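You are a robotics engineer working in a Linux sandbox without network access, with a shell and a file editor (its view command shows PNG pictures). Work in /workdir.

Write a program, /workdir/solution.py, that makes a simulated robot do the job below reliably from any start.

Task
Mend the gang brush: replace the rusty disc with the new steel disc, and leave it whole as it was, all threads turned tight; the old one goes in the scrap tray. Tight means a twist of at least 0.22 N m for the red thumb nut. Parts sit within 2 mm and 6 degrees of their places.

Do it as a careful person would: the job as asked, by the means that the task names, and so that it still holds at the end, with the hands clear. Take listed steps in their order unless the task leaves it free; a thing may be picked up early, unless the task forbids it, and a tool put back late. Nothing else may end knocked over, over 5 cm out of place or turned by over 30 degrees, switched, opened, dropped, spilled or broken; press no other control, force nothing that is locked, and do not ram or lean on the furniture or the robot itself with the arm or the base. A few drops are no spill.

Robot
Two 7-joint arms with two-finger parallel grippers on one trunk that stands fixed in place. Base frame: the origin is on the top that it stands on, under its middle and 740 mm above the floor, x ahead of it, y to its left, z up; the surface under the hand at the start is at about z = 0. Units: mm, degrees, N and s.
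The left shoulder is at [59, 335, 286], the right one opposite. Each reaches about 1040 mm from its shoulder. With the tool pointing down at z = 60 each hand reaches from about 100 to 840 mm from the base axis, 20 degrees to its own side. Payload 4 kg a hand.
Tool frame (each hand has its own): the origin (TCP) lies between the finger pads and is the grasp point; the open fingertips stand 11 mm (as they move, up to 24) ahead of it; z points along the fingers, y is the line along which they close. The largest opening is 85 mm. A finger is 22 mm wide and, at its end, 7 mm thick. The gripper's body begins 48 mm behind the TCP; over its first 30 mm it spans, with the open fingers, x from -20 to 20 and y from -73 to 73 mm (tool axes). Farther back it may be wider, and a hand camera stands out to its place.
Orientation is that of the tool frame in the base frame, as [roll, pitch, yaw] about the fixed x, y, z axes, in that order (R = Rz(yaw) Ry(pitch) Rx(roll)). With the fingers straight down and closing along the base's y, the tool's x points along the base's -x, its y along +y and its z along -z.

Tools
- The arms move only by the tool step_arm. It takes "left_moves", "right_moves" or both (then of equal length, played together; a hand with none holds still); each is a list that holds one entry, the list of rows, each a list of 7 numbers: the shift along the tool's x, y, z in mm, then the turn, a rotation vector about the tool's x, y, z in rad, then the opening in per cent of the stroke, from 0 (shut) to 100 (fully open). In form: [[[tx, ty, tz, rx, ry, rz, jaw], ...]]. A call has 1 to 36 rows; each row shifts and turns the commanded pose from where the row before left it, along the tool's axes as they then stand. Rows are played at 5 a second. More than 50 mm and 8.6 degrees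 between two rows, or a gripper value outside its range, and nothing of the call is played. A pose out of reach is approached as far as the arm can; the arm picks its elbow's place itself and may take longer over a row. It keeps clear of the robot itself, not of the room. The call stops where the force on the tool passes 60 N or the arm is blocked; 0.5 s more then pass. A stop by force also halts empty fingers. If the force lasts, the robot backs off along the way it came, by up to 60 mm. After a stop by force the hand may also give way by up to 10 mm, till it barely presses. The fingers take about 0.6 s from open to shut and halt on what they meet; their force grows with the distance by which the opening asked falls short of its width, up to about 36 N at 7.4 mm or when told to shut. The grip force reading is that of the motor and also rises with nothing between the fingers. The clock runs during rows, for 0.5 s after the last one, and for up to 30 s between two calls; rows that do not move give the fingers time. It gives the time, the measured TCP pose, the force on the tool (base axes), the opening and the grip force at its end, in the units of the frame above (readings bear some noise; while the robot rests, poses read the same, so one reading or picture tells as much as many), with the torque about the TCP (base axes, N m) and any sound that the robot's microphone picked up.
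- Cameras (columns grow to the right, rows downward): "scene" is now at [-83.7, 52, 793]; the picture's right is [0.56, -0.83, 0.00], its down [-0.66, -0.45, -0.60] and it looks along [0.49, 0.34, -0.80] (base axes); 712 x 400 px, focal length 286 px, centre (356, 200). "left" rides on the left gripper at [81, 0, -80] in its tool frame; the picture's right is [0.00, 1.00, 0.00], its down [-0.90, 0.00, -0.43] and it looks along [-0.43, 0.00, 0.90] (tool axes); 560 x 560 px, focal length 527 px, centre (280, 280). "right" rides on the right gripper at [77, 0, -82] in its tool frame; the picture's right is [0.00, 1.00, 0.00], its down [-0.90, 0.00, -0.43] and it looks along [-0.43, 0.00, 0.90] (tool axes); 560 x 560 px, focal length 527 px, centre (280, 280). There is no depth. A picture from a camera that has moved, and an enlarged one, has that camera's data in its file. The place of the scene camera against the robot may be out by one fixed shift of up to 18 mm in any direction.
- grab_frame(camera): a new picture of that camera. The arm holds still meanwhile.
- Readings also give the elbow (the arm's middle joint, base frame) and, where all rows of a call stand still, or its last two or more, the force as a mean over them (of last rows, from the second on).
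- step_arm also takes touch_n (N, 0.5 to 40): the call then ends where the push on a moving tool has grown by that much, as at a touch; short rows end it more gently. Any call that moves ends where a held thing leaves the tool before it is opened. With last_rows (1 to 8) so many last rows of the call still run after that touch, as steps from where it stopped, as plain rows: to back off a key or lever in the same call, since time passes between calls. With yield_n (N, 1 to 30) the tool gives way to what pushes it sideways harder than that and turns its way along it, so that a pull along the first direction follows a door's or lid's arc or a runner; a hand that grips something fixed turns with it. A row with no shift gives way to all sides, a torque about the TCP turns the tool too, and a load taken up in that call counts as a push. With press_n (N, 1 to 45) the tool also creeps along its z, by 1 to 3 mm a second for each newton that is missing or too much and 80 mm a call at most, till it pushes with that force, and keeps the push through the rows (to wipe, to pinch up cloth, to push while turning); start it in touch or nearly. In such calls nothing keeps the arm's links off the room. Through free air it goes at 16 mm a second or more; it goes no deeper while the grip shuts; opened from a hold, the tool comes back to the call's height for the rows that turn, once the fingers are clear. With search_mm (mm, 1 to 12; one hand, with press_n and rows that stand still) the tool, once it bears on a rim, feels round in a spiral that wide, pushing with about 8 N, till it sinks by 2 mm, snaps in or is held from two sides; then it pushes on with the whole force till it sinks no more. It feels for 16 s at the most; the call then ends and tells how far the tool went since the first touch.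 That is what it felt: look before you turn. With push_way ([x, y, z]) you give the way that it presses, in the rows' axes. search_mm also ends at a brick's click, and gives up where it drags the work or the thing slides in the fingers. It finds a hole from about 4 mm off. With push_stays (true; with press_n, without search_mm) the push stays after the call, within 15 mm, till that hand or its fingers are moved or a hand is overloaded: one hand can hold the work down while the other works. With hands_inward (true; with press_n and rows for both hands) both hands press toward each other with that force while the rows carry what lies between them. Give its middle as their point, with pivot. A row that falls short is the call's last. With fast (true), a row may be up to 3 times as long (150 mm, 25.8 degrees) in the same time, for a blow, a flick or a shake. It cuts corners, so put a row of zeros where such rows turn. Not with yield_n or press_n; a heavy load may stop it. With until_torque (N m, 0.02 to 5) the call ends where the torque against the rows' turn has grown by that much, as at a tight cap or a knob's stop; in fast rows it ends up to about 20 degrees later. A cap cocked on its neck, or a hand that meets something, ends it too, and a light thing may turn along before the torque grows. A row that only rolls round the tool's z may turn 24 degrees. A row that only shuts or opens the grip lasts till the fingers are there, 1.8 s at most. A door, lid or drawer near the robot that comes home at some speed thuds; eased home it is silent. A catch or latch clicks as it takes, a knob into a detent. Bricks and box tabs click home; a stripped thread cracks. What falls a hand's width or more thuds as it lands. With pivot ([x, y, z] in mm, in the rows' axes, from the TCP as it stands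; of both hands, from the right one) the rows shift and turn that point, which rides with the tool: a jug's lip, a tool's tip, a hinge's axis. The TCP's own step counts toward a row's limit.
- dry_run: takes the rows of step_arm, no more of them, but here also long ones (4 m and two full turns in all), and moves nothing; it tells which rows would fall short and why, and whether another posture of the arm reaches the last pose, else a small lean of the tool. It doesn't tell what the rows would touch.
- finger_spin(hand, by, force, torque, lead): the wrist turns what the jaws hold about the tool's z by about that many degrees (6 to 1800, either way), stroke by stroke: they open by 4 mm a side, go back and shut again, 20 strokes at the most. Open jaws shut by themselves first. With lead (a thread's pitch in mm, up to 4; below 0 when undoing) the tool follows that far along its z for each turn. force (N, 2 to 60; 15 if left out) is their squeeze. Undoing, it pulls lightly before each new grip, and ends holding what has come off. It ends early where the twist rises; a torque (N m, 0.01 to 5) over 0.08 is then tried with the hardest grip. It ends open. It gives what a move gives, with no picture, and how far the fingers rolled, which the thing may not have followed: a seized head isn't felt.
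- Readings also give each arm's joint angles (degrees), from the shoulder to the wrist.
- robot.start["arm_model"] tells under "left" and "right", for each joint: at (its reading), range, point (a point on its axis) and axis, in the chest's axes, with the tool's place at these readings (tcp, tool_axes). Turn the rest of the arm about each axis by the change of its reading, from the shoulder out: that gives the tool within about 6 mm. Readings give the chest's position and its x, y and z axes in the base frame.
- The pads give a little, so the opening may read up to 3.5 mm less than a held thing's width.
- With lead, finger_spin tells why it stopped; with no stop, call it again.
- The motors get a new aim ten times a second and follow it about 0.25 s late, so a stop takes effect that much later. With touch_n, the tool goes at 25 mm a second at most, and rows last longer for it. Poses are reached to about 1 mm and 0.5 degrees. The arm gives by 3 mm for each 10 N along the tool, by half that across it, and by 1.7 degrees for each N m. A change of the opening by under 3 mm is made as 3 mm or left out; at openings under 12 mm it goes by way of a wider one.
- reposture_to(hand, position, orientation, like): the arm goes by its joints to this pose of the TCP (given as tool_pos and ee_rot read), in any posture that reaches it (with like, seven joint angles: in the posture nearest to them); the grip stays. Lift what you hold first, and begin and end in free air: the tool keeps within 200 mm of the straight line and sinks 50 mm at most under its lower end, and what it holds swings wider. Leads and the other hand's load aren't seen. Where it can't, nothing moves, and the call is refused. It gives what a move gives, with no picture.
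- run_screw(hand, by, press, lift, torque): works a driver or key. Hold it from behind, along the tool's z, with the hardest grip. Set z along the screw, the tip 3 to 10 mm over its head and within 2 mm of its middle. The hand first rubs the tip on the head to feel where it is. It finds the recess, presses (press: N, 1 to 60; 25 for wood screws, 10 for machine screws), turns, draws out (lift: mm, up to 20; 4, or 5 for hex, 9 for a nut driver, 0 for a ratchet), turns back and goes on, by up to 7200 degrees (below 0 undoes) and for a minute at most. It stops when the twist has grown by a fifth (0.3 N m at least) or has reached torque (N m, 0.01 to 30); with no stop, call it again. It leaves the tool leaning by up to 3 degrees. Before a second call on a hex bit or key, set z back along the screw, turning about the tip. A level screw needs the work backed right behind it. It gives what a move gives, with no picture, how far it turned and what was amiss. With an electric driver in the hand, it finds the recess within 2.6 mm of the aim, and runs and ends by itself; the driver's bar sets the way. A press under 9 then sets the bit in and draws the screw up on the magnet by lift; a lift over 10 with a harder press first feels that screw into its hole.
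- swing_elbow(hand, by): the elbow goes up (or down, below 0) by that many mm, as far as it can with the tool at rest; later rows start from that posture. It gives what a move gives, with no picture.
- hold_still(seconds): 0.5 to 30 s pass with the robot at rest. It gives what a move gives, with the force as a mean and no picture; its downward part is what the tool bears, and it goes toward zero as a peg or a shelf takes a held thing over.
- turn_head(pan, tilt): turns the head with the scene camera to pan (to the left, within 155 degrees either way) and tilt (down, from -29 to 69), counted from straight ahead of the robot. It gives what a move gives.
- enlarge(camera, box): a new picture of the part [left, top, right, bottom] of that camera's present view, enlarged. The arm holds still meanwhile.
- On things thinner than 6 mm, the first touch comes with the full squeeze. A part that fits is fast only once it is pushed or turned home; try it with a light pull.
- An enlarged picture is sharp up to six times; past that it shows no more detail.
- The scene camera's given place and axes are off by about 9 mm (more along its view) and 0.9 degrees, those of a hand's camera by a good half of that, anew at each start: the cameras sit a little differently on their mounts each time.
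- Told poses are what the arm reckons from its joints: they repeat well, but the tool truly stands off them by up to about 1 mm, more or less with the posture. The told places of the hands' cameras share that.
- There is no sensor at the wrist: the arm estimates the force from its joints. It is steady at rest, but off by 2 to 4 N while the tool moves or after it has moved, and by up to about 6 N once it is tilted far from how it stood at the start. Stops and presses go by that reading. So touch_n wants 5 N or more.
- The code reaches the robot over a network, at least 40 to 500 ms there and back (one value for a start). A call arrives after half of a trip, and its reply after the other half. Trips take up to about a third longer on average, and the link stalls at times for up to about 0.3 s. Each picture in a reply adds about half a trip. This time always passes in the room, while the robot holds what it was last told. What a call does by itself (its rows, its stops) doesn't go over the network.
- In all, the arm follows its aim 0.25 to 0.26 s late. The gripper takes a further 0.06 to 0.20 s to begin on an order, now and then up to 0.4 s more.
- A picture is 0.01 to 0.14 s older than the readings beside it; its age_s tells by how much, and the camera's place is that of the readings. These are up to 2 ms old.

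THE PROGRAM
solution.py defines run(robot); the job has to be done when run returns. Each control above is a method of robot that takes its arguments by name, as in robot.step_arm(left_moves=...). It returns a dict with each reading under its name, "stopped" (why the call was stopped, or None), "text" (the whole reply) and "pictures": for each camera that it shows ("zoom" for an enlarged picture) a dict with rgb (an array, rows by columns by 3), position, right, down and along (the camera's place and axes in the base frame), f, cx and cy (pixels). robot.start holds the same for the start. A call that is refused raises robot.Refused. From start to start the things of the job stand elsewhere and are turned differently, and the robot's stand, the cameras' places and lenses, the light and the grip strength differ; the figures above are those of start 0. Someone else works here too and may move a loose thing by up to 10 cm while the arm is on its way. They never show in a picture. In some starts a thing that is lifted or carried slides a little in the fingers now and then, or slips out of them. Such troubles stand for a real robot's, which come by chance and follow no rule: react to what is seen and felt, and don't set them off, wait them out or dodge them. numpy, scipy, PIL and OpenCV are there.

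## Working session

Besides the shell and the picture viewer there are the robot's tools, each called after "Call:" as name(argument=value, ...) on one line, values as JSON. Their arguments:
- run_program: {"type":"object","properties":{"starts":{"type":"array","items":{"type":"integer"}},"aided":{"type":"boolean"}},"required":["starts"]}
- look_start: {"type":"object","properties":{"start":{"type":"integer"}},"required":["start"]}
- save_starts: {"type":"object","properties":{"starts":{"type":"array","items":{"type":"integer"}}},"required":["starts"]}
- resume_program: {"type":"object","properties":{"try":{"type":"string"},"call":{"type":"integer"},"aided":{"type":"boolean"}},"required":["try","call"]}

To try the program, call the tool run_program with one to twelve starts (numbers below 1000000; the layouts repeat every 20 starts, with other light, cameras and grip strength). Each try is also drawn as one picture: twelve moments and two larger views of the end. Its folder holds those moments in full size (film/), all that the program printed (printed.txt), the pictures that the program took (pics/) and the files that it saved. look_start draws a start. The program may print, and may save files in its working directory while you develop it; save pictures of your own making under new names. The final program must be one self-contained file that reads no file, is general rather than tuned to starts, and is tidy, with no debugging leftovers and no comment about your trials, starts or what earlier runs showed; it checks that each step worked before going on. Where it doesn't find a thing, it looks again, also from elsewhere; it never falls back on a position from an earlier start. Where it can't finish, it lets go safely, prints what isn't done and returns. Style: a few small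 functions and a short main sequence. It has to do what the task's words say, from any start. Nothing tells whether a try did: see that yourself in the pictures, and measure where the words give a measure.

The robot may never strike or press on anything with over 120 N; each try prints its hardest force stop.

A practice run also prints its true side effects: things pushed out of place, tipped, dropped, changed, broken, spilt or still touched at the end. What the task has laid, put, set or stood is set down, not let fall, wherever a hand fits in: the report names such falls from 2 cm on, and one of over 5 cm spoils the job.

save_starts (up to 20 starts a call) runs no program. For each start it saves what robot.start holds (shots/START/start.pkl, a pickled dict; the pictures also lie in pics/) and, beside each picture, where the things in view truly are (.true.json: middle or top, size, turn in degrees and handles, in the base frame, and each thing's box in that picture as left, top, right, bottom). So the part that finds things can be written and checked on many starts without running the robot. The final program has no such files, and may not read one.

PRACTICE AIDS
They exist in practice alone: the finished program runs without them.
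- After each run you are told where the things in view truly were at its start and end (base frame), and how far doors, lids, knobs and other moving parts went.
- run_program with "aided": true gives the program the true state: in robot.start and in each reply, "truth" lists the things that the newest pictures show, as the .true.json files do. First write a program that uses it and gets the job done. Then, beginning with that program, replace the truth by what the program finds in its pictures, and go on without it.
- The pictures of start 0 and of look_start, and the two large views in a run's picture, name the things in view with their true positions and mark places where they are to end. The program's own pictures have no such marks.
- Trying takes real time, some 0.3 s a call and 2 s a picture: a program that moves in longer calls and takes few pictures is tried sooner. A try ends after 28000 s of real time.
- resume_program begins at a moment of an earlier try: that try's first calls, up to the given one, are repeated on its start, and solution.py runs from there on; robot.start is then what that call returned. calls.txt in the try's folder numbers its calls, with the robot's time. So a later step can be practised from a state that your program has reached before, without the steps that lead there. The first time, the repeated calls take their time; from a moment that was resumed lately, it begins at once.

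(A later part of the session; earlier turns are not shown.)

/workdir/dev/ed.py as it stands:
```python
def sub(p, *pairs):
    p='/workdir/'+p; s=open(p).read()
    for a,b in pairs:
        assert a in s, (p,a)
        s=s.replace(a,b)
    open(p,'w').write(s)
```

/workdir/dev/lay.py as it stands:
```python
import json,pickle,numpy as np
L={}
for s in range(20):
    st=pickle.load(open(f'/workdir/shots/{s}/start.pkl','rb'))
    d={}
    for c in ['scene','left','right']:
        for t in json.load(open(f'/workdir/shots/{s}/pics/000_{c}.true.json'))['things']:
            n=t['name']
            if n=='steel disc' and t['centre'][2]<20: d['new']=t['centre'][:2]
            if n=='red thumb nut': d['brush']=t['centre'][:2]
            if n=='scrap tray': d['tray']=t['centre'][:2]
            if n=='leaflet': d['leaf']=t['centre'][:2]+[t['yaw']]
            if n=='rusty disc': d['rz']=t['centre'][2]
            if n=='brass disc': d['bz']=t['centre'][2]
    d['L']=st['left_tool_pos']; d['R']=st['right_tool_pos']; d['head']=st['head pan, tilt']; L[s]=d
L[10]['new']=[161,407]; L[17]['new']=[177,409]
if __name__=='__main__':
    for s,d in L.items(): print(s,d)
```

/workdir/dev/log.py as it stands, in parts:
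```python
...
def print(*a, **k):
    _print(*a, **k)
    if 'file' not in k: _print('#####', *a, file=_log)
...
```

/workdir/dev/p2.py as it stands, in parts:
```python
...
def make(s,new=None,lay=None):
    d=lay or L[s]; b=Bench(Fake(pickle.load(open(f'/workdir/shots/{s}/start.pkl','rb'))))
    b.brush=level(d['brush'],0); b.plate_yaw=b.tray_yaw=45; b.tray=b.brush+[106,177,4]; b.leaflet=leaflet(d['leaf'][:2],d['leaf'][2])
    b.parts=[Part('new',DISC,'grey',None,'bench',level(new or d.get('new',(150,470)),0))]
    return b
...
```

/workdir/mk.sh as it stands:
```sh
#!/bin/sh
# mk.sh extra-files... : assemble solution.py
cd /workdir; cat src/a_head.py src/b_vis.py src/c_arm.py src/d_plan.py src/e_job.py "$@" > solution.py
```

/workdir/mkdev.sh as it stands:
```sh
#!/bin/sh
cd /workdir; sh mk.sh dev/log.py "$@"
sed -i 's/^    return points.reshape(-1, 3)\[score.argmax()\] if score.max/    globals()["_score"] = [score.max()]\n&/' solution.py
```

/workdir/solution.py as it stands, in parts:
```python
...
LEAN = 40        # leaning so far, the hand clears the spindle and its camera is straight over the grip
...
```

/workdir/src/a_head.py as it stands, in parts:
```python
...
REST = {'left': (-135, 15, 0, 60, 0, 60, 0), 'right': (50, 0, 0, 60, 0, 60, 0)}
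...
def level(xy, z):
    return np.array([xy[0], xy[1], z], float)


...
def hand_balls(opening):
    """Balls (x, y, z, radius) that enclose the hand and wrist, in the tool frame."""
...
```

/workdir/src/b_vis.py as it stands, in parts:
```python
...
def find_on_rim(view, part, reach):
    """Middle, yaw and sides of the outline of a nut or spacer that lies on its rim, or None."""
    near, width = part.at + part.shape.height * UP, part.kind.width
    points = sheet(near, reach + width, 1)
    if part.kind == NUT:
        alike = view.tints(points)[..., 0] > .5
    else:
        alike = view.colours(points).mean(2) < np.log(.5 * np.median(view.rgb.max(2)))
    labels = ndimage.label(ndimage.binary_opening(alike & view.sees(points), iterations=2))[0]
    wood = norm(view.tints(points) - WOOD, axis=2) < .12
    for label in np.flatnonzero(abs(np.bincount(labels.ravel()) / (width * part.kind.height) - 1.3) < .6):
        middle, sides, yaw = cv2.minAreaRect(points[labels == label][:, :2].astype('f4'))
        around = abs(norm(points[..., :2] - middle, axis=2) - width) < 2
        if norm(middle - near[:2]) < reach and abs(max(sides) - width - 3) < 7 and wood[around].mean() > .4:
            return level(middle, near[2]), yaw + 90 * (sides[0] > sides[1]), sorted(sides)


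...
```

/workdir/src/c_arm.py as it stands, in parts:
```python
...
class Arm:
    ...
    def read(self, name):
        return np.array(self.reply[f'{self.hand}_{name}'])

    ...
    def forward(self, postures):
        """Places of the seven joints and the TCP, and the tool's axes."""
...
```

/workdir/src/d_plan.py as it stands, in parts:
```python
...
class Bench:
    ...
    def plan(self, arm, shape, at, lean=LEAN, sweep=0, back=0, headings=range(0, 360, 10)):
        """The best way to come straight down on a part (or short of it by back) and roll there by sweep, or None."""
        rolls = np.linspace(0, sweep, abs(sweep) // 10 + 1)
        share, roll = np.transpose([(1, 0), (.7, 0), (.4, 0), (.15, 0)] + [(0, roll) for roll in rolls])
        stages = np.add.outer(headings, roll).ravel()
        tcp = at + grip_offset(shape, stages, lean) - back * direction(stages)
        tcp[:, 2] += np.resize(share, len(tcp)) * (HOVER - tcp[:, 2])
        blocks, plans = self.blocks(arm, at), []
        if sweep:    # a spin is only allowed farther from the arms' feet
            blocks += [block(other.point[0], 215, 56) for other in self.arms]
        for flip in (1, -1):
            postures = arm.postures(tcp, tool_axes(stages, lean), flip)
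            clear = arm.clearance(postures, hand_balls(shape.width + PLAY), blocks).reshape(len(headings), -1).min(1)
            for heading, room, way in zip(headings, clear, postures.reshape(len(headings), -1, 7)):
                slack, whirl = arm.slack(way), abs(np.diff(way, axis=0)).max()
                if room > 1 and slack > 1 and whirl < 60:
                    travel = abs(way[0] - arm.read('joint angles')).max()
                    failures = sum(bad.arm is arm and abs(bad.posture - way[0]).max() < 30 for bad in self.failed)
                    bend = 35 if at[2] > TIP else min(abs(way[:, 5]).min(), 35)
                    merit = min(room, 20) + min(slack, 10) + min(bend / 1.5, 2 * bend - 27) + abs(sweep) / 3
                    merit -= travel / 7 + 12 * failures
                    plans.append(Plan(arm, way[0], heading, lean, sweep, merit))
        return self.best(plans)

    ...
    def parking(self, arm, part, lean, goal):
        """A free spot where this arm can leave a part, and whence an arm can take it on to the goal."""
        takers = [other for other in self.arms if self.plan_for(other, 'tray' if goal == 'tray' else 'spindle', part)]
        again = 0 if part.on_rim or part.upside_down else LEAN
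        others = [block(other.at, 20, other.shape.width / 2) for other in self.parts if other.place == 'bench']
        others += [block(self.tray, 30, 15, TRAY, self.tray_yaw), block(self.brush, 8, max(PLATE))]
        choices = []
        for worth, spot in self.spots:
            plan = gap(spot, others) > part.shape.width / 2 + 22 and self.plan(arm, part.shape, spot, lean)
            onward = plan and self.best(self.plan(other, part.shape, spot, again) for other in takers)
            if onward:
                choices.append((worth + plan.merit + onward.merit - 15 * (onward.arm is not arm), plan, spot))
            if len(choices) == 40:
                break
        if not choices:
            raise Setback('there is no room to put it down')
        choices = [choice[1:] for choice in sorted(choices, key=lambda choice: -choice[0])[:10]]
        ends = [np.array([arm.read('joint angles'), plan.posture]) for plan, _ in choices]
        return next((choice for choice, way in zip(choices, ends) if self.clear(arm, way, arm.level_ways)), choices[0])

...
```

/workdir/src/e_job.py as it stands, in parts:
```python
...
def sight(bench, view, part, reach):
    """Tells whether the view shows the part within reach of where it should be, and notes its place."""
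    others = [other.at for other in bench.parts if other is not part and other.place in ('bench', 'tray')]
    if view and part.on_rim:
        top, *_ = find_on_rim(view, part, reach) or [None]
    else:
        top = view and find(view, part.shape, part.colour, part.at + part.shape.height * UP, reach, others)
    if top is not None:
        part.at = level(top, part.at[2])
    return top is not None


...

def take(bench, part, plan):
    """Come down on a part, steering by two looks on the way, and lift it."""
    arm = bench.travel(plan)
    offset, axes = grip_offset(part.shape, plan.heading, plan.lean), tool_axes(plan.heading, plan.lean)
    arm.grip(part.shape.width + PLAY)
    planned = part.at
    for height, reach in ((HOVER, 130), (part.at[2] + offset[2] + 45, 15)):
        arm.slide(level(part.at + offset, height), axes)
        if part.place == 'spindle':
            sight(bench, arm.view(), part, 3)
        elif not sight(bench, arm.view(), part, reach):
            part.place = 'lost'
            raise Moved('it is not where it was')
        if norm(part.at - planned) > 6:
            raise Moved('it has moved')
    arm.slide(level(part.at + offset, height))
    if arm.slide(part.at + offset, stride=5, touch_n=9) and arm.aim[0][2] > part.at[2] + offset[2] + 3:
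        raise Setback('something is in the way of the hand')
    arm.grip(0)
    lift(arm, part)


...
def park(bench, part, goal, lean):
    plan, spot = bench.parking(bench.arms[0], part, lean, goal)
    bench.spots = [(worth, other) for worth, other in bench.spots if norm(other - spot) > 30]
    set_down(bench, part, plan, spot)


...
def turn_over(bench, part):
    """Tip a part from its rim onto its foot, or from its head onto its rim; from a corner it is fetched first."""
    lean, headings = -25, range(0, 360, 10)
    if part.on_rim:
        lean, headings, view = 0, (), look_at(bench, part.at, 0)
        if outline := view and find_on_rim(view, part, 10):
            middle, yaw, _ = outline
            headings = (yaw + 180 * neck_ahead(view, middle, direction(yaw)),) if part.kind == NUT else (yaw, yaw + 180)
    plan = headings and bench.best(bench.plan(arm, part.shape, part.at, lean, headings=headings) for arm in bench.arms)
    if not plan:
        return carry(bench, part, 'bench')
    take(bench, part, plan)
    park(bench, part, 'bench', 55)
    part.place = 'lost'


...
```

```bash
cd /workdir; cut -c1-220 runs/032*/log.txt | head -230
```

```text
1 881.2 (6) step r _run>find_again>grip [199.7 190.8 178.1] F [ 0.   1.3 -0.1] o 67.5 q [ 57  57  -5  52 -26  98 132]
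2 882.8 (7) repo r _run>find_again>look_at>travel [210.7 254.8 178.9] F [ 0.5  0.9 -1. ] o 67.5 q [ 58  60  -1  45 -35  94 120]
3 884.3 (9) repo r _run>find_again>look_at>travel [223.9 316.8 179.4] F [ 0.4  0.8 -0.4] o 67.5 q [ 59  62   0  41 -39  88 107]
4 pic right _run>find_again>look_at ('steel di', 219, 318, 58, 0) ('brass di', 219, 318, 70, 0) ('steel di', 219, 318, 94, 0) ('red thum', 214, 238, 15, 161) ('rusty di', 324, 496, 10, 0) ('scrap tr', 325, 495, 15, 0)
      find 34 red [218.7 318.4 141. ] 3 -> None -0.00
5 886.6 (13) repo r _run>find_again>search>look_at>travel [364.  292.8 212.5] F [ 0.7  0.7 -0.4] o 67.5 q [ 49  58   0  39 -34  84 107]
6 890.0 (16) repo r _run>find_again>search>look_at>travel [185.8 330.8 224.9] F [ 1.2  2.2 -0.9] o 67.5 q [ 67  35   0  91 -58  32  76]
7 893.5 (19) repo r _run>find_again>search>look_at>travel [193.5  22.5 159.4] F [0.8 3.  0. ] o 67.5 q [ 84  12   0 142 -82 -19  44]
8 894.6 (20) repo r _run>find_again>search>look_at>travel [200.3  89.2 180.3] F [1.5 0.4 0.9] o 67.5 q [ 86  16  -1 135 -81 -23  50]
9 pic right _run>find_again>search>look_at
      find 34 red [270. 170.  20.] 170 -> [-56.4  66. ] 0.60
10 897.4 (25) repo r _run>find_again>search>look_at>travel [204.4 160.8 180.2] F [ 1.1  1.  -0.8] o 67.5 q [ 83  21   1 125 -78 -14  60]
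11 898.8 (26) repo r _run>find_again>search>look_at>travel [210.1 230.8 180. ] F [0.9 1.8 0.6] o 67.5 q [ 78  26   1 115 -72  -4  66]
12 pic right _run>find_again>search>look_at
      find 34 red [213.6 236.   20. ] 10 -> [ 0.4 -1.2] 0.76
13 902.0 (30) repo r _run>find_again>look_at>travel [180.3 150.9 180.7] F [2.4 2.2 0.5] o 67.5 q [ 80  18   0 130 -36 -10  28]
14 903.5 (31) repo r _run>find_again>look_at>travel [152.2  69.8 180.7] F [1.6 2.5 0. ] o 67.5 q [ 82  10  -1 144 -33 -16  22]
15 pic right _run>find_again>look_at ('black sp', 29, 130, 6, 0)
      find 34 red [214.  234.7  20. ] 10 -> [0.8 0.8] 0.70
16 907.8 (36) repo r _run>turn_over>take>travel [152.8 202.7 162.2] F [ 1.1  0.6 -0.6] o 67.5 q [ 72  28  -1 105 -30  28 -25]
17 911.0 (39) repo r _run>turn_over>take>travel [219.2 234.6 180.2] F [ 0.4  1.  -0.3] o 67.5 q [ 61  46   0  67 -26  73 -72]
18 912.0 (40) step r _run>turn_over>take>grip [219.  234.6 180.1] F [ 0.3  1.2 -0.4] o 46.8 q [ 61  46   0  67 -26  73 -72]
19 912.8 (41) step r _run>turn_over>take [219.9 233.7 179.9] F [0.5 1.2 0.2] o 46.8 q [ 61  46   0  67 -26  73 -72]
20 pic right _run>turn_over>take
      find 34 red [214.8 235.6  20. ] 130 -> [-3.9  1.2] 0.63
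21 915.3 (45) step r _run>turn_over>take [216.1 234.5  76.2] F [0.6 1.5 0.6] o 46.8 q [ 61  53  -2  73 -28  61 -66]
22 pic right _run>turn_over>take ('black sp', 219, 318, 82, 0)
      find 34 red [211.  236.7  20. ] 15 -> [ 1.7 -1. ] 0.51
23 916.8 (47) step r _run>turn_over>take [217.3 233.8  76.6] F [0.4 1.3 0.4] o 46.8 q [ 61  53  -2  73 -28  61 -66]
24 919.4 (50) step r _run>turn_over>take [217.6 234.1  31.8] F [0.6 1.4 0.5] o 46.8 q [ 60  57  -2  74 -28  56 -64]
25 920.6 (51) step r _run>turn_over>take>grip [217.8 234.2  31.8] F [-0.3  1.4 -0.1] o 34.3 q [ 60  57  -2  74 -28  56 -64]
26 923.3 (55) step r _run>turn_over>take>lift>rise [216.6 233.7 180.1] F [ 1.2  1.1 -1.9] o 34.3 q [ 61  45  -1  67 -26  73 -73]
27 927.7 (64) repo r _run>turn_over>park>set_down>travel [220.2 241.  240.1] F [-0.2  0.3 -0.7] o 34.3 q [ 61  39  -1  67 -25  73 -73]
28 931.2 (68) repo r _run>turn_over>park>set_down>travel [228.3 262.  177.4] F [0.1 1.6 0.3] o 34.3 q [ 71  31  -1 100 -12  19 -38]
29 934.8 (74) repo r _run>turn_over>park>set_down>travel [148.3 228.  239.3] F [ 1.1  2.3 -0.5] o 34.3 q [ 80  22  -2 132  -3 -36   2]
30 935.9 (75) repo r _run>turn_over>park>set_down>travel [146.9 219.9 179.5] F [0.5 2.3 0. ] o 34.3 q [ 81  29  -2 133  -4 -37   3]
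31 937.1 (77) step r _run>turn_over>park>set_down [148.  220.1  68.2] F [1.4 2.3 0.2] o 34.3 q [ 80  50  -2 134  -2 -58   1]
32 940.7 (82) step r _run>turn_over>park>set_down>lower [148.9 220.2  27.2] F [0.9 1.1 1.2] o 34.3 q [ 80  58  -2 132  -2 -65   1] STOP stopped in row 15 (right hand): touch
33 941.7 (84) step r _run>turn_over>park>set_down>lower>grip [148.9 220.3  27.3] F [0.5 1.1 0.9] o 46.0 q [ 80  57  -2 132  -2 -64   1]
34 943.2 (85) step r _run>turn_over>park>set_down>lower>rise [148.1 221.4 180.3] F [ 1.5  1.7 -0.4] o 46.0 q [ 79  29  -3 132  -4 -36   3]
35 pic right _run>turn_over>park>set_down ('red thum', 156, 227, 16, 90)
      find 34 red [150. 230.  20.] 25 -> None 0.27
##### nut: it is not where it was put
36 944.3 (87) step r _run>regroup>rise [149.  221.9 179.9] F [ 1.2  1.8 -0.9] o 46.0 q [ 79  29  -3 132  -4 -36   3]
37 945.5 (88) step r _run>find_again>grip [149.  221.9 179.8] F [ 1.1  1.8 -0.7] o 67.1 q [ 79  29  -3 132  -4 -36   3]
38 947.7 (91) repo r _run>find_again>look_at>travel [151.4 229.7 239.2] F [ 0.   1.2 -0.5] o 67.1 q [ 79  23  -4 132  -4 -36   4]
39 950.7 (93) repo r _run>find_again>look_at>travel [218.2 320.5 249.3] F [ 1.2  1.8 -0.4] o 67.1 q [ 75  28   0 100 -27   7  31]
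40 951.8 (94) repo r _run>find_again>look_at>travel [216.3 313.2 179.8] F [1.  1.8 0.3] o 67.1 q [ 74  34  -1 100 -26   7  30]
41 pic right _run>find_again>look_at
      find 34 red [218.7 318.4 141. ] 3 -> None 0.00
42 955.2 (98) repo r _run>find_again>search>look_at>travel [225.2 223.2 188.2] F [1.  1.6 0.2] o 67.1 q [ 73  25   0 117  14  -4  -4]
43 958.0 (101) repo r _run>find_again>search>look_at>travel [148.8 124.2 179.7] F [1.9 1.9 0. ] o 67.1 q [ 68  16  -3 134  53 -14 -37]
44 pic right _run>find_again>search>look_at
      find 34 red [150. 230.  20.] 170 -> None 0.30
45 961.6 (106) repo r _run>find_again>search>look_at>travel [154.4 219.4 179.5] F [1.  2.2 0.6] o 67.1 q [ 71  25  -5 118  76  -8 -64]
46 pic right _run>find_again>search>look_at
47 962.8 (108) repo r _run>turn_over>look_at>travel [155.  218.5 180. ] F [1.  2.2 0.7] o 67.1 q [ 71  25  -5 118  76  -8 -64]
48 pic right _run>turn_over>look_at
49 966.7 (112) repo r _run>turn_over>take>travel [280.9 249.1 187.1] F [2.3 2.1 1. ] o 67.1 q [ 75  32  -3  95  39  30 -22]
50 969.7 (114) repo r _run>turn_over>take>travel [154.9 225.4 180.3] F [2.3 1.6 0.6] o 67.1 q [79 40 -2 72  2 68 19]
51 970.7 (115) step r _run>turn_over>take>grip [154.6 225.2 180.3] F [2.  1.5 0.2] o 51.9 q [79 40 -2 72  2 68 19]
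52 971.6 (116) step r _run>turn_over>take [155.3 224.4 180.1] F [1.7 1.5 0.4] o 51.9 q [79 40 -2 72  2 68 19]
53 pic right _run>turn_over>take
54 973.1 (118) step r _run>turn_over>take [156.3 225.5  72.4] F [1.7 1.3 1.6] o 51.9 q [79 48 -3 78  2 54 18]
55 pic right _run>turn_over>take
56 974.1 (119) step r _run>turn_over>take [157.2 224.2  72. ] F [1.5 2.  0.9] o 51.9 q [78 48 -3 79  2 54 18]
57 976.7 (121) step r _run>turn_over>take [156.6 224.2  26.9] F [0.3 1.4 0.7] o 51.9 q [79 52 -1 80  2 48 19]
58 978.4 (123) step r _run>turn_over>take>grip [156.6 224.1  26.8] F [0.5 1.5 0.8] o 32.8 q [79 52 -1 80  2 48 19]
59 981.3 (127) step r _run>turn_over>take>lift>rise [156.6 224.3 179.4] F [ 1.8  1.7 -0.7] o 32.8 q [78 40 -3 72  2 68 19]
60 988.4 (140) repo r _run>turn_over>park>set_down>travel [247.1 280.1 295.4] F [ 1.2  1.7 -0.9] o 32.4 q [71 31 -2 71  1 56  0]
61 992.2 (145) repo r _run>turn_over>park>set_down>travel [244.6 356.9 233.8] F [1.6 2.4 0.9] o 32.4 q [ 74  34  -1  97 -14  -1  14]
62 996.0 (150) repo r _run>turn_over>park>set_down>travel [381.1 194.5 242.7] F [ 2.8  2.8 -0.1] o 32.4 q [ 78  36   1 123 -47 -59  46]
63 998.5 (154) repo r _run>turn_over>park>set_down>travel [280.9 244.7 180.5] F [1.6 1.4 1.1] o 0.0 q [ 86  36   0 112 -73 -39  37] STOP stopped (right hand): the held thing left the tool !!heard: thud
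##### nut: stopped (right hand): the held thing left the tool; the commanded pose is now the measured one
64 999.8 (155) step r _run>regroup>grip [280.9 244.7 180.2] F [1.4 1.4 0.9] o 51.9 q [ 86  36   0 112 -73 -39  37]
65 1000.6 (156) step r _run>regroup>rise [280.9 244.7 180.2] F [1.7 1.3 0.9] o 51.9 q [ 86  36   0 112 -73 -39  37]
66 1001.7 (157) step r _run>find_again>grip [280.9 244.7 180.2] F [1.6 1.4 0.9] o 67.1 q [ 86  36   0 112 -73 -39  37]
67 1004.9 (160) repo r _run>find_again>look_at>travel [216.  313.1 180.3] F [1.2 1.9 0.4] o 67.1 q [ 74  34  -1 100 -27   7  31]
68 pic right _run>find_again>look_at ('red thum', 134, 158, 10, 180)
      find 34 red [218.7 318.4 141. ] 3 -> None -0.00
69 1008.1 (163) repo r _run>find_again>search>look_at>travel [235.5 158.5 180.1] F [2.2 1.5 0.6] o 67.1 q [ 79  21   3 126 -61 -11  48]
70 pic right _run>find_again>search>look_at
      find 34 red [290. 250.  20.] 170 -> None 0.02
71 1011.3 (168) repo r _run>find_again>search>look_at>travel [152.1 130.7 180.2] F [1.6 2.9 0.6] o 67.1 q [ 85  16   0 134 -48 -13  36]
72 pic right _run>find_again>search>look_at
      find 34 red [190. 230.  20.] 170 -> [-56.8 -74.2] 0.74
73 1014.4 (173) repo r _run>find_again>search>look_at>travel [129.5 150.7 180.1] F [ 1.4  1.9 -0.3] o 67.1 q [ 90  18   0 130 -63 -14  47]
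74 pic right _run>find_again>search>look_at
      find 34 red [133.2 155.8  20. ] 10 -> [-0.4  0. ] 0.92
75 1017.4 (177) repo r _run>find_again>look_at>travel [225.8 157.1 237.3] F [ 0.9  2.3 -0.4] o 67.1 q [ 80  14   0 129 -58 -18  47]
76 1021.5 (180) repo r _run>find_again>look_at>travel [184.8 311.8 206.8] F [-0.4  2.4 -1. ] o 67.1 q [ 63  40  -3  80 -42  48  87]
77 1025.7 (183) repo r _run>find_again>look_at>travel [301.9 163.3 204.3] F [0.4 1.2 0.4] o 67.1 q [ 48  65  -4  32 -28 115 128]
78 1026.9 (184) repo r _run>find_again>look_at>travel [304.8 187.3 180.3] F [ 1.7  0.6 -0.2] o 67.1 q [ 51  69  -3  24 -25 116 132]
79 pic right _run>find_again>look_at
      find 34 red [132.8 155.8  20. ] 10 -> [3.7 3.3] 0.78
80 1030.7 (187) repo r _run>turn_over>take>travel [245.4 196.4 181.3] F [ 2.1  1.  -0.1] o 67.1 q [ 58  62  -2  37 -21 107  78]
81 1034.4 (190) repo r _run>turn_over>take>travel [188.7 187.9 180.8] F [ 2.4  0.6 -0.1] o 67.1 q [ 65  55  -1  50 -17  99  24]
82 1037.9 (193) repo r _run>turn_over>take>travel [139.2 163.3 180.4] F [ 2.   2.2 -1.1] o 67.1 q [ 72  47  -1  63 -13  91 -31]
83 1039.0 (193) step r _run>turn_over>take>grip [139.1 163.3 180.4] F [ 1.6  2.3 -1.2] o 46.0 q [ 72  47  -1  63 -13  91 -31]
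84 1039.8 (194) step r _run>turn_over>take [140.8 163.2 180.1] F [ 1.4  2.1 -1.3] o 46.0 q [ 72  48  -1  63 -13  91 -30]
85 pic right _run>turn_over>take
      find 34 red [136.6 159.2  20. ] 130 -> [-2.1 -3. ] 0.78
86 1042.7 (199) step r _run>turn_over>take [138.3 159.4  76.8] F [0.3 0.8 1.1] o 46.0 q [ 72  54  -2  70 -13  78 -28]
87 pic right _run>turn_over>take
      find 34 red [134.5 156.2  20. ] 15 -> [-0.4  1.5] 0.46
88 1044.2 (201) step r _run>turn_over>take [138.3 160.9  76.9] F [0.6 0.6 0. ] o 46.0 q [ 72  54  -1  70 -12  78 -28]
89 1046.8 (203) step r _run>turn_over>take [138.3 161.1  31.3] F [1.2 0.7 1.4] o 46.0 q [ 72  58  -2  71 -13  73 -27]
90 1048.5 (205) step r _run>turn_over>take>grip [138.4 161.   31.4] F [1.2 0.2 1.9] o 33.1 q [ 72  58  -2  71 -13  73 -27]
91 1051.2 (209) step r _run>turn_over>take>lift>rise [137.8 160.2 179.8] F [ 1.5  1.8 -0.6] o 33.1 q [ 72  47  -2  64 -12  90 -31]
92 1056.7 (221) repo r _run>turn_over>park>set_down>travel [204.5 174.4 209.1] F [ 0.7  1.5 -0.3] o 33.1 q [ 71  41  -3  65  -1  83 -26]
93 1060.4 (227) repo r _run>turn_over>park>set_down>travel [290.2 249.2 227. ] F [ 1.6  1.3 -1.2] o 33.1 q [ 71  28  -2  96  20  26 -27]
94 1064.1 (233) repo r _run>turn_over>park>set_down>travel [134.5 241.8 328.4] F [2.2 3.1 0.4] o 33.1 q [ 70  14  -2 126  42 -31 -28]
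95 1066.2 (236) repo r _run>turn_over>park>set_down>travel [ 53.8 181.2 180. ] F [1.7 2.6 0.1] o 33.1 q [ 64  30  -4 130  67 -43 -22]
96 1067.4 (238) step r _run>turn_over>park>set_down [ 55.7 180.7  68.3] F [0.4 2.3 0.2] o 33.1 q [ 67  49   0 131  53 -55   1]
97 1071.0 (244) step r _run>turn_over>park>set_down>lower [ 54.8 182.1  27. ] F [0.9 1.3 0.3] o 32.8 q [ 67  57   0 130  50 -59   6] STOP stopped in row 15 (right hand): touch
98 1072.0 (245) step r _run>turn_over>park>set_down>lower>grip [ 55.5 181.4  26.9] F [ 0.7  1.5 -0.2] o 46.0 q [ 67  57   0 130  50 -59   6]
99 1073.7 (246) step r _run>turn_over>park>set_down>lower>rise [ 55.  182.2 180.7] F [-0.1  0.9 -0.6] o 46.0 q [ 62  30  -6 130  67 -42 -22]
100 pic right _run>turn_over>park>set_down ('red thum', 48, 193, 17, 72)
      find 34 red [ 50. 190.  20.] 25 -> None 0.31
##### nut: it is not where it was put
101 1074.7 (247) step r _run>regroup>rise [ 55.  181.9 180.2] F [ 0.   0.9 -0.5] o 46.0 q [ 62  30  -6 130  67 -42 -21]
102 1075.9 (249) step r _run>find_again>grip [ 55.  181.9 180.2] F [ 0.   1.1 -0.5] o 66.7 q [ 62  30  -6 130  67 -42 -21]
103 1077.4 (250) repo r _run>find_again>look_at>travel [ 59.5 189.3 228.3] F [ 0.3  1.1 -0.1] o 66.7 q [ 61  24  -7 130  67 -42 -21]
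104 1080.8 (253) repo r _run>find_again>look_at>travel [216.4 320.2 249.4] F [0.6 1.7 0.7] o 66.7 q [ 79  28   0  99  38   9 -45]
105 1081.9 (254) repo r _run>find_again>look_at>travel [215.3 312.6 179.8] F [1.5 1.5 0.2] o 66.7 q [ 80  34   2 100  38   8 -45]
106 pic right _run>find_again>look_at
      find 34 red [218.7 318.4 141. ] 3 -> None -0.00
107 1086.3 (258) repo r _run>find_again>search>look_at>travel [102.7  98.3 179.6] F [ 0.7  2.  -0.3] o 66.7 q [ 59  18  -3 131 102 -33 -52]
108 pic right _run>find_again>search>look_at
      find 34 red [ 50. 190.  20.] 170 -> None 0.31
109 1088.7 (261) repo r _run>find_again>search>look_at>travel [ 51.5 186.8 179.5] F [ 0.4  1.2 -0.3] o 66.7 q [ 71  26  -1 115 112 -35 -66]
110 pic right _run>find_again>search>look_at
111 1089.7 (262) repo r _run>turn_over>look_at>travel [ 52.8 186.7 179.8] F [ 0.1  1.  -0.7] o 66.7 q [ 71  26  -1 115 112 -36 -66]
112 pic right _run>turn_over>look_at
113 1091.8 (265) repo r _run>turn_over>take>travel [ 71.1 186.6 195.4] F [ 0.4  0.4 -0.2] o 66.7 q [ 75  21  -1 119 109 -22 -63]
114 1095.3 (267) repo r _run>turn_over>take>travel [224.3 253.3 271.8] F [1.7 2.1 1.2] o 66.7 q [ 80  20  -3 106  56  19 -10]
115 1099.0 (270) repo r _run>turn_over>take>travel [ 75.8 141.9 250.3] F [2.1 1.2 0.3] o 66.7 q [89 20  2 93 -1 60 46]
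116 reposture_to REFUSED it found no way there; nothing moved [ 48.5 191.6 180. ] [91.1 34.9  0.  81.8 -0.  63.3 29.8]
117 reposture_to REFUSED it found no way there; nothing moved [ 48.5 191.6 180. ] [91.1 34.9  0.  81.8 -0.  63.3 29.8]
118 reposture_to REFUSED it found no way there; nothing moved [ 48.5 191.6 180. ] [91.1 34.9  0.  81.8 -0.  63.3 29.8]
119 1100.6 (271) repo r _run>turn_over>take>travel [ 62.5 168.4 216.9] F [2.6 1.4 0.4] o 66.7 q [90 28  0 87  0 62 38]
120 reposture_to REFUSED it found no way there; nothing moved [ 48.5 191.6 180. ] [91.1 34.9  0.  81.8 -0.  63.3 29.8]
##### nut: reposture_to was refused: it found no way there; nothing moved
121 1101.6 (272) step r _run>regroup>rise [ 62.9 168.3 217.4] F [2.6 1.5 0.4] o 66.7 q [90 28  0 87  0 62 38]
122 1104.8 (275) repo r _run>turn_over>look_at>travel [  8.5 165.1 189.8] F [ 0.5  0.9 -0.5] o 66.7 q [ 80  27  -1 101 -34  49  76]
123 1107.5 (276) repo r _run>turn_over>look_at>travel [ 52.8 187.8 180.1] F [-0.3  1.4  0.4] o 66.7 q [ 68  27  -4 115 -67  34 114]
124 pic right _run>turn_over>look_at
125 1111.0 (280) repo r _run>turn_over>take>travel [  1.9 178.7 172.2] F [0.9 1.5 1.4] o 66.7 q [ 81  31   0  98 -35  49  75]
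126 reposture_to REFUSED it found no way there; nothing moved [ 48.5 191.6 180. ] [91.1 34.9  0.  81.8 -0.  63.3 32.6]
127 1113.0 (281) repo r _run>turn_over>take>travel [ 15.9 176.5 169.2] F [1.2 1.1 1.2] o 66.7 q [ 87  33   1  90 -18  56  54]
128 reposture_to REFUSED it found no way there; nothing moved [ 48.5 191.6 180. ] [91.1 34.9  0.  81.8 -0.  63.3 32.6]
129 1114.5 (283) repo r _run>turn_over>take>travel [ 29.8 182.  172.2] F [1.  0.8 0.5] o 66.7 q [ 90  34   2  86 -10  60  45]
130 reposture_to REFUSED it found no way there; nothing moved [ 48.5 191.6 180. ] [91.1 34.9  0.  81.8 -0.  63.3 32.6]
131 reposture_to REFUSED it found no way there; nothing moved [ 38.4 186.  175.3] [90.6 34.4  1.2 83.8 -5.3 61.7 38.6]
##### nut: reposture_to was refused: it found no way there; nothing moved
132 1115.5 (284) step r _run>regroup>rise [ 30.9 181.3 180.5] F [1.4 1.3 0. ] o 66.7 q [ 90  33   2  85 -10  61  44]
133 1118.8 (287) repo r _run>turn_over>look_at>travel [  3.1 180.9 178.1] F [-0.1  1.1  0.1] o 66.7 q [ 79  30  -1 100 -38  48  78]
134 1121.5 (289) repo r _run>turn_over>look_at>travel [ 53.1 187.2 180.2] F [-0.6  2.3 -0.2] o 66.7 q [ 69  27  -3 115 -67  35 114]
135 pic right _run>turn_over>look_at
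136 1125.5 (293) repo r _run>turn_over>take>travel [  3.4 178.6 172.9] F [ 0.1  2.  -0.7] o 66.7 q [ 81  31   1  98 -35  50  74]
137 reposture_to REFUSED it found no way there; nothing moved [ 48.5 191.6 180. ] [91.1 34.9  0.  81.8 -0.  63.3 29.8]
138 1127.5 (295) repo r _run>turn_over>take>travel [ 16.7 176.6 169.2] F [0.2 1.7 0.2] o 66.7 q [ 86  33   1  90 -18  57  52]
139 reposture_to REFUSED it found no way there; nothing moved [ 48.5 191.6 180. ] [91.1 34.9  0.  81.8 -0.  63.3 29.8]
140 1129.1 (296) repo r _run>turn_over>take>travel [ 30.5 181.3 171.8] F [-0.5  0.9 -0.5] o 66.7 q [ 90  34   3  86 -10  60  42]
141 reposture_to REFUSED it found no way there; nothing moved [ 48.5 191.6 180. ] [91.1 34.9  0.  81.8 -0.  63.3 29.8]
142 reposture_to REFUSED it found no way there; nothing moved [ 39.2 185.5 175.2] [90.7 34.4  1.4 83.8 -5.3 61.8 36. ]
##### nut: reposture_to was refused: it found no way there; nothing moved
143 1130.3 (297) step r _run>regroup>rise [ 30.6 181.8 180. ] F [ 0.9  1.5 -1. ] o 66.7 q [ 90  33   3  85 -10  61  42]
144 1133.5 (300) repo r _run>turn_over>look_at>travel [  2.  181.  178.1] F [0.9 0.3 0.4] o 66.7 q [ 80  30  -1 100 -38  48  77]
145 1136.1 (302) repo r _run>turn_over>look_at>travel [ 52.7 187.1 180. ] F [0.4 1.9 0.2] o 66.7 q [ 69  27  -4 115 -67  35 114]
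146 pic right _run>turn_over>look_at
147 1139.9 (305) repo r _run>turn_over>take>travel [  2.8 178.8 172. ] F [1.6 2.2 0. ] o 66.7 q [ 80  31  -2  98 -33  49  72]
148 reposture_to REFUSED it found no way there; nothing moved [ 48.5 191.6 180. ] [91.1 34.9  0.  81.8 -0.  63.3 29.8]
149 1141.8 (306) repo r _run>turn_over>take>travel [ 16.3 177.7 168.6] F [0.8 1.8 0.5] o 66.7 q [ 87  33   1  90 -18  57  52]
150 reposture_to REFUSED it found no way there; nothing moved [ 48.5 191.6 180. ] [91.1 34.9  0.  81.8 -0.  63.3 29.8]
151 1143.6 (308) repo r _run>turn_over>take>travel [ 30.7 181.8 171.1] F [ 1.6  1.  -0.1] o 66.7 q [87 34 -2 86 -8 60 40]
152 reposture_to REFUSED it found no way there; nothing moved [ 48.5 191.6 180. ] [91.1 34.9  0.  81.8 -0.  63.3 29.8]
153 reposture_to REFUSED it found no way there; nothing moved [ 39.6 186.4 174.9] [89.3 34.6 -0.9 83.7 -3.8 61.6 34.8]
##### nut: reposture_to was refused: it found no way there; nothing moved
154 1144.7 (309) step r _run>regroup>rise [ 30.5 181.7 180.6] F [ 2.1  1.8 -0.8] o 66.7 q [87 34 -2 85 -8 61 39]
155 1148.3 (312) repo r _run>turn_over>look_at>travel [ -0.1 178.6 178.5] F [ 1.2  1.  -1.3] o 66.7 q [ 80  30   0 100 -38  49  78]
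156 1150.9 (314) repo r _run>turn_over>look_at>travel [ 53.  187.6 180.1] F [-0.3  1.6  0.3] o 66.7 q [ 69  27  -3 114 -67  35 114]
157 pic right _run>turn_over>look_at
158 1155.1 (318) repo r _run>turn_over>take>travel [  3.1 178.  172.4] F [0.5 1.4 0.6] o 66.7 q [ 80  31  -1  98 -34  49  70]
159 reposture_to REFUSED it found no way there; nothing moved [ 48.5 191.7 180. ] [91.1 34.9  0.  81.8 -0.  63.3 25.4]
160 1157.1 (320) repo r _run>turn_over>take>travel [ 16.6 177.4 169. ] F [1.1 1.2 0. ] o 66.7 q [ 87  33   2  90 -18  57  49]
161 reposture_to REFUSED it found no way there; nothing moved [ 48.5 191.7 180. ] [91.1 34.9  0.  81.8 -0.  63.3 25.4]
162 1158.7 (321) repo r _run>turn_over>take>travel [ 30.5 181.9 171.7] F [ 1.2  1.3 -0.1] o 66.7 q [88 34 -2 86 -8 60 36]
163 reposture_to REFUSED it found no way there; nothing moved [ 48.5 191.7 180. ] [91.1 34.9  0.  81.8 -0.  63.3 25.4]
164 reposture_to REFUSED it found no way there; nothing moved [ 39.3 186.3 175.3] [89.4 34.5 -0.8 83.8 -3.9 61.5 30.8]
##### nut: reposture_to was refused: it found no way there; nothing moved
165 1159.8 (322) step r _run>regroup>rise [ 30.7 181.7 180.5] F [ 1.6  1.6 -1.1] o 66.7 q [88 33 -2 85 -8 61 36]
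166 1163.5 (325) repo r _run>turn_over>look_at>travel [  0.1 178.2 178.6] F [ 0.   1.7 -0.5] o 66.7 q [ 80  30   0 100 -38  49  76]
167 1166.3 (327) repo r _run>turn_over>look_at>travel [ 53.3 187.4 180.8] F [-0.4  1.   0.8] o 66.7 q [ 69  26  -3 115 -67  35 114]
168 pic right _run>turn_over>look_at
169 1170.6 (331) repo r _run>turn_over>take>travel [  2.5 178.1 172.5] F [ 0.2  2.3 -0.6] o 66.7 q [ 80  31  -1  98 -34  49  70]
170 reposture_to REFUSED it found no way there; nothing moved [ 48.5 191.7 180. ] [91.1 34.9  0.  81.8 -0.  63.3 25.4]
171 1172.6 (332) repo r _run>turn_over>take>travel [ 15.9 177.1 168.9] F [ 0.   1.6 -0.6] o 66.7 q [ 88  33   3  90 -20  56  50]
172 reposture_to REFUSED it found no way there; nothing moved [ 48.5 191.7 180. ] [91.1 34.9  0.  81.8 -0.  63.3 25.4]
173 1174.1 (333) repo r _run>turn_over>take>travel [ 30.4 181.5 171.5] F [ 0.9  0.8 -0.3] o 66.7 q [ 90  34   3  86 -11  60  39]
174 reposture_to REFUSED it found no way there; nothing moved [ 48.5 191.7 180. ] [91.1 34.9  0.  81.8 -0.  63.3 25.4]
175 reposture_to REFUSED it found no way there; nothing moved [ 39.  185.6 175.3] [90.8 34.4  1.6 83.8 -5.6 61.8 32.2]
##### nut: reposture_to was refused: it found no way there; nothing moved
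176 1175.2 (334) step r _run>regroup>rise [ 30.3 181.4 180.7] F [ 1.4  1.3 -1.3] o 66.7 q [ 90  33   3  85 -11  61  39]
177 1178.5 (337) repo r _run>turn_over>look_at>travel [  3.  180.7 178.7] F [ 0.4  0.9 -0.5] o 66.7 q [ 80  30   0 100 -39  48  76]
178 1181.2 (338) repo r _run>turn_over>look_at>travel [ 52.9 187.3 180.1] F [0.8 2.4 0.1] o 66.7 q [ 68  27  -4 115 -67  34 114]
179 pic right _run>turn_over>look_at
180 1185.3 (342) repo r _run>turn_over>take>travel [  2.4 179.4 172.8] F [-0.1  2.3  0.5] o 66.7 q [ 80  31  -1  98 -34  49  70]
181 reposture_to REFUSED it found no way there; nothing moved [ 48.5 191.7 180. ] [91.1 34.9  0.  81.8 -0.  63.3 25.4]
182 1187.3 (343) repo r _run>turn_over>take>travel [ 16.1 178.2 169.5] F [0.5 1.8 0.3] o 66.7 q [ 87  33   2  90 -18  56  49]
183 reposture_to REFUSED it found no way there; nothing moved [ 48.5 191.7 180. ] [91.1 34.9  0.  81.8 -0.  63.3 25.4]
184 1188.9 (344) repo r _run>turn_over>take>travel [ 30.1 182.2 172.5] F [0.1 1.5 0.9] o 66.7 q [88 34 -2 86 -8 60 36]
185 reposture_to REFUSED it found no way there; nothing moved [ 48.5 191.7 180. ] [91.1 34.9  0.  81.8 -0.  63.3 25.4]
186 reposture_to REFUSED it found no way there; nothing moved [ 38.7 186.5 175.5] [89.5 34.4 -0.8 83.8 -3.8 61.4 30.8]
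##### nut: reposture_to was refused: it found no way there; nothing moved
187 1190.0 (345) step r _run>regroup>rise [ 30.2 182.4 180.6] F [1.1 2.4 0.1] o 66.7 q [88 33 -2 85 -8 61 36]
188 1193.4 (348) repo r _run>turn_over>look_at>travel [  0.6 178.6 178.9] F [ 0.6  0.5 -0.2] o 66.7 q [ 80  30   0 100 -38  49  76]
189 1196.1 (349) repo r _run>turn_over>look_at>travel [ 52.3 187.4 180.4] F [ 0.1  1.7 -0.5] o 66.7 q [ 69  27  -3 114 -67  35 114]
190 pic right _run>turn_over>look_at
191 1200.4 (353) repo r _run>turn_over>take>travel [  2.3 178.3 171.6] F [0.4 1.  1.1] o 66.7 q [ 80  31  -2  98 -34  49  70]
192 reposture_to REFUSED it found no way there; nothing moved [ 48.5 191.7 180. ] [91.1 34.9  0.  81.8 -0.  63.3 25.4]
193 1202.4 (355) repo r _run>turn_over>take>travel [ 16.  177.1 168.5] F [ 1.2  0.7 -0.2] o 66.7 q [ 88  33   3  90 -19  57  50]
194 reposture_to REFUSED it found no way there; nothing moved [ 48.5 191.7 180. ] [91.1 34.9  0.  81.8 -0.  63.3 25.4]
195 1203.9 (355) repo r _run>turn_over>take>travel [ 30.5 181.2 171.6] F [0.8 0.6 0.1] o 66.7 q [ 91  34   4  86 -11  60  39]
196 reposture_to REFUSED it found no way there; nothing moved [ 48.5 191.7 180. ] [91.1 34.9  0.  81.8 -0.  63.3 25.4]
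197 reposture_to REFUSED it found no way there; nothing moved [ 39.  185.5 175. ] [91.  34.4  1.8 83.9 -5.5 61.7 32.1]
##### nut: reposture_to was refused: it found no way there; nothing moved
198 1205.0 (356) step r _run>regroup>rise [ 30.4 180.9 180.4] F [ 1.4  0.6 -0.2] o 66.7 q [ 91  33   4  85 -11  61  38]
199 1208.8 (359) repo r _run>turn_over>look_at>travel [  3.2 180.7 177.9] F [ 0.5  1.4 -1. ] o 66.7 q [ 80  30   0 100 -39  48  76]
200 1211.6 (361) repo r _run>turn_over>look_at>travel [ 53.  187.6 180.7] F [-0.2  2.1 -0.1] o 66.7 q [ 69  27  -3 114 -67  35 114]
```

```bash
cd /workdir; sh mk.sh; cd dev; cat > ref2.py <<'E'
from p2 import *
import re,glob
b=make(9); A={a.hand[0]:a for a in b.arms}
ref=[];ok=[]
for f in sorted(glob.glob('../runs/02[4-9]*/log.txt')+glob.glob('../runs/03*/log.txt')):
    L=open(f).read().split('\n')[:2500]; h='r'
    for i,l in enumerate(L):
        g=re.match(r'\d+ ([\d.]+) \(\d+\) (\w+) ([rl]) (\S+) \[(.*?)\].* o ([\d.]+) q \[(.*?)\]',l)
        if g:
            h=g[3]; ok.append((h,np.array(g[7].split(),float),float(g[6]),g[2]))
        g=re.match(r'\d+ reposture_to REFUSED (.*?) \[(.*?)\] \[(.*?)\]',l)
        if g and (L[i+1].startswith('###') or 'pic' in L[i+1]):
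            q=np.array(g[3].split(),float); p=np.array(g[2].split(),float)
            h=min(A,key=lambda k:norm(A[k].forward(q)[0][7]-p))
            ref.append((h,q,ok[-1][2],f[8:-8]))
print(A['l'].point, A['l'].forward(np.array(REST['left']))[0])
def d(h,q,o):
    a=A[h]; P,ax=a.forward(q); balls=hand_balls(o); W=P[7]+balls[:,:3]@ax.T
    out=[]
    for k in 'rl':
        S=A[k].forward(np.zeros(7))[0]; s=level(S[0],S[1,2])
        out.append((norm(W-s,axis=1)-balls[:,3]).min())
    o_=A['l' if h=='r' else 'r']; R=o_.forward(np.array(REST[o_.hand]))[0]
    up=np.linspace(level(R[0],R[1,2]),R[3],20); out.append((norm(W[:,None]-up,axis=2).min(1)-balls[:,3]).min())
    return np.array(out),P[7]
seen=set()
for h,q,o,f in ref:
    k=(h,*(q/10).round())
    if k in seen: continue
    seen.add(k); print(f.ljust(14),h,q,*d(h,q,o))
for h in 'rl':
    D=np.array([d(*x[:3])[0] for x in ok if x[0]==h and x[3]=='repo']); print(h,np.percentile(D,[0,.1,.5,2,5],axis=0).T)
E
python3 ref2.py
```

```text
[[ 60. 330. 157.]
 [ 62. 335. 286.]
 [100. 330. 493.]
 [139. 314. 699.]
 [320. 409. 660.]
 [411. 460. 640.]
 [412. 460. 473.]] [[  60.  330.  157.]
 [  56.  326.  286.]
 [  13.  360.  489.]
 [ -21.  403.  692.]
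 [-159.  550.  746.]
 [-231.  623.  773.]
 [-314.  706.  655.]
 [-385.  777.  555.]]
025_start19    r [79. 49.  0. 54.  0. 77. 41.] [569.  57.  57.] [183. 284. 180.]
030_start111   l [ 169.   10.   -1.  128.   26.  100. -169.] [467.  79. 464.] [ 41. 190. 322.]
030_start20    l [ 71. -16.   2. 102.  38.  21. -88.] [461. 431. 296.] [ 306. -104.  642.]
030_start46    l [  60.  -10.    1.   64.   16.   92. -157.] [549. 435. 424.] [311.  74. 634.]
030_start46    l [  54.  -11.    3.   70.   23.   87. -149.] [612. 442. 487.] [376. 136. 627.]
030_start46    l [ 118.   -1.    0.  142. -152.  -72.   27.] [477.  69. 459.] [158. 223. 224.]
032_start111   r [91. 35.  0. 82. -0. 63. 30.] [459.  58.  58.] [ 49. 191. 180.]
032_start111   r [91. 34.  1. 84. -5. 62. 39.] [455.  71.  71.] [ 38. 186. 175.]
032_start111   r [91. 34.  2. 84. -6. 62. 32.] [452.  63.  63.] [ 39. 186. 175.]
032_start111   r [91. 34.  1. 84. -5. 62. 38.] [455.  71.  71.] [ 39. 186. 175.]
r [[ 82.  96. 148. 226. 287.]
 [ 44.  45.  48.  50.  53.]
 [ 44.  45.  48.  50.  53.]]
l [[ 98. 113. 133. 185. 247.]
 [ 59.  65.  77.  86.  98.]
 [ 79.  82.  94. 153. 230.]]
```

```bash
cd /workdir/dev; cat > e1.py <<'E'
from ed import sub
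sub('../src/b_vis.py',
 ('"""Middle, yaw and sides of the outline of a nut or spacer that lies on its rim, or None."""','"""The middle and the yaw of the axis of a nut or spacer that lies on its rim, or None."""'),
 ("yaw + 90 * (sides[0] > sides[1]), sorted(sides)","yaw + 90 * (sides[0] > sides[1])"))
sub('../src/d_plan.py',
 ("""                if room > 1 and slack > 1 and whirl < 60:
                    travel = abs(way[0] - arm.read('joint angles')).max()
                    failures = sum(bad.arm is arm and abs(bad.posture - way[0]).max() < 30 for bad in self.failed)
""","""                failures = sum(bad.arm is arm and abs(bad.posture - way[0]).max() < 30 for bad in self.failed)
                if room > 1 and slack > 1 and whirl < 60 and failures < 3:
                    travel = abs(way[0] - arm.read('joint angles')).max()
"""),
 ("again = 0 if part.on_rim or part.upside_down else LEAN","again = 0 if part.on_rim else LEAN"))
sub('../src/e_job.py',
 ("        top, *_ = find_on_rim(view, part, reach) or [None]","        top, _ = find_on_rim(view, part, reach) or (None, None)"),
 ("            middle, yaw, _ = outline","            middle, yaw = outline"),
 ("""    take(bench, part, plan)
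    park(bench, part, 'bench', 55)
""","""    take(bench, part, plan)
    part.on_rim, part.upside_down = part.upside_down, False
    park(bench, part, 'bench', 55)
"""))
E
python3 e1.py; cd ..; sh mkdev.sh dev/res1.py; sed -i 's/> 2400/> 900/' solution.py; python3 -c "import ast;ast.parse(open('solution.py').read())"
```

```text
Traceback (most recent call last):
  File "/workdir/dev/e1.py", line 2, in <module>
    sub('../src/b_vis.py',
    ~~~^^^^^^^^^^^^^^^^^^^
     ('"""Middle, yaw and sides of the outline of a nut or spacer that lies on its rim, or None."""','"""The middle and the yaw of the axis of a nut or spacer that lies on its rim, or None."""'),
     ^^^^^^^^^^^^^^^^^^^^^^^^^^^^^^^^^^^^^^^^^^^^^^^^^^^^^^^^^^^^^^^^^^^^^^^^^^^^^^^^^^^^^^^^^^^^^^^^^^^^^^^^^^^^^^^^^^^^^^^^^^^^^^^^^^^^^^^^^^^^^^^^^^^^^^^^^^^^^^^^^^^^^^^^^^^^^^^^^^^^^^^^^^^^^^
     ("yaw + 90 * (sides[0] > sides[1]), sorted(sides)","yaw + 90 * (sides[0] > sides[1])"))
     ^^^^^^^^^^^^^^^^^^^^^^^^^^^^^^^^^^^^^^^^^^^^^^^^^^^^^^^^^^^^^^^^^^^^^^^^^^^^^^^^^^^^^^^
  File "/workdir/dev/ed.py", line 2, in sub
    p='/workdir/'+p; s=open(p).read()
                       ~~~~^^^
FileNotFoundError: [Errno 2] No such file or directory: '/workdir/../src/b_vis.py'
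```

Call:
resume_program(try="030_start111", call=442, aided=true)

```text
start 111: the program ran to its end; ended at 1050 s after 98 calls; force stops 0; side effects: none; picture: runs/033_start111/film.png
truly, at the start (base frame, mm): steel disc middle [117.0, 142.0, 6.0], turned 110.0 degrees; brass disc middle [219.0, 318.0, 82.0], turned -135.0 degrees; steel disc middle [219.0, 318.0, 106.0], turned -135.0 degrees; red thumb nut middle [219.0, 318.0, 122.0], turned -135.0 degrees; rusty disc middle [219.0, 318.0, 58.0], turned -135.0 degrees; scrap top [325.0, 495.0, 4.0], turned -135.0 degrees; leaflet middle [448.0, 150.0, 133.0], turned -134.0 degrees; scrap tray middle [325.0, 495.0, 15.0], turned -135.0 degrees; seal carton middle [509.0, 679.0, 10.0], turned -51.0 degrees; brass impeller middle [594.0, 594.0, 9.0], turned -135.0 degrees
truly, at the end (base frame, mm): steel disc middle [219.0, 318.0, 58.0], turned 80.0 degrees; black spacer middle [29.0, 130.0, 6.0], turned -70.0 degrees; brass disc middle [219.0, 318.0, 70.0], turned -135.0 degrees; steel disc middle [219.0, 318.0, 94.0], turned -135.0 degrees; red thumb nut middle [59.0, 211.0, 10.0], turned -107.0 degrees; rusty disc middle [324.0, 496.0, 10.0], turned 165.0 degrees; scrap top [325.0, 495.0, 4.0], turned -135.0 degrees; leaflet middle [448.0, 150.0, 133.0], turned -134.0 degrees; scrap tray middle [325.0, 495.0, 15.0], turned -135.0 degrees
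nut: it is not where it was put
righted Part(name='nut', kind=Shape(width=34, height=20, rings=(16.5, 5)), colour='red', seat=112, place='bench', at=array([ 61.2, 210.4,   0. ]), on_rim=False, upside_down=np.False_)
```

```bash
cd /workdir; grep -n "red thum\|####\|!!\|REFUS" runs/033*/log.txt | cut -c1-200; cd dev; sed -i "s#'../src#'src#" e1.py; python3 e1.py; cd ..; sh mk.sh; python3 -m pyflakes solution.py 2>/dev/null; awk 'length>120' solution.py
```

```text
4:4 pic right _run>find_again>look_at ('steel di', 219, 318, 58, 0) ('black sp', 29, 130, 6, 0) ('brass di', 219, 318, 70, 0) ('steel di', 219, 318, 94, 0) ('red thum', 214, 238, 15, 161) ('rusty di',
41:35 pic right _run>turn_over>park>set_down ('red thum', 147, 224, 16, 90)
43:##### nut: it is not where it was put
77:67 pic right _run>park>set_down ('red thum', 188, 189, 16, 90)
97:87 pic right _run>turn_over>park>set_down ('red thum', 59, 211, 10, 0)
113:##### righted Part(name='nut', kind=Shape(width=34, height=20, rings=(16.5, 5)), colour='red', seat=112, place='bench', at=array([ 61.2, 210.4,   0. ]), on_rim=False, upside_down=np.False_)
```

```bash
cd /workdir; cp solution.py dev/clean_v2.py; sh mkdev.sh; nproc
```

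```text
2
```

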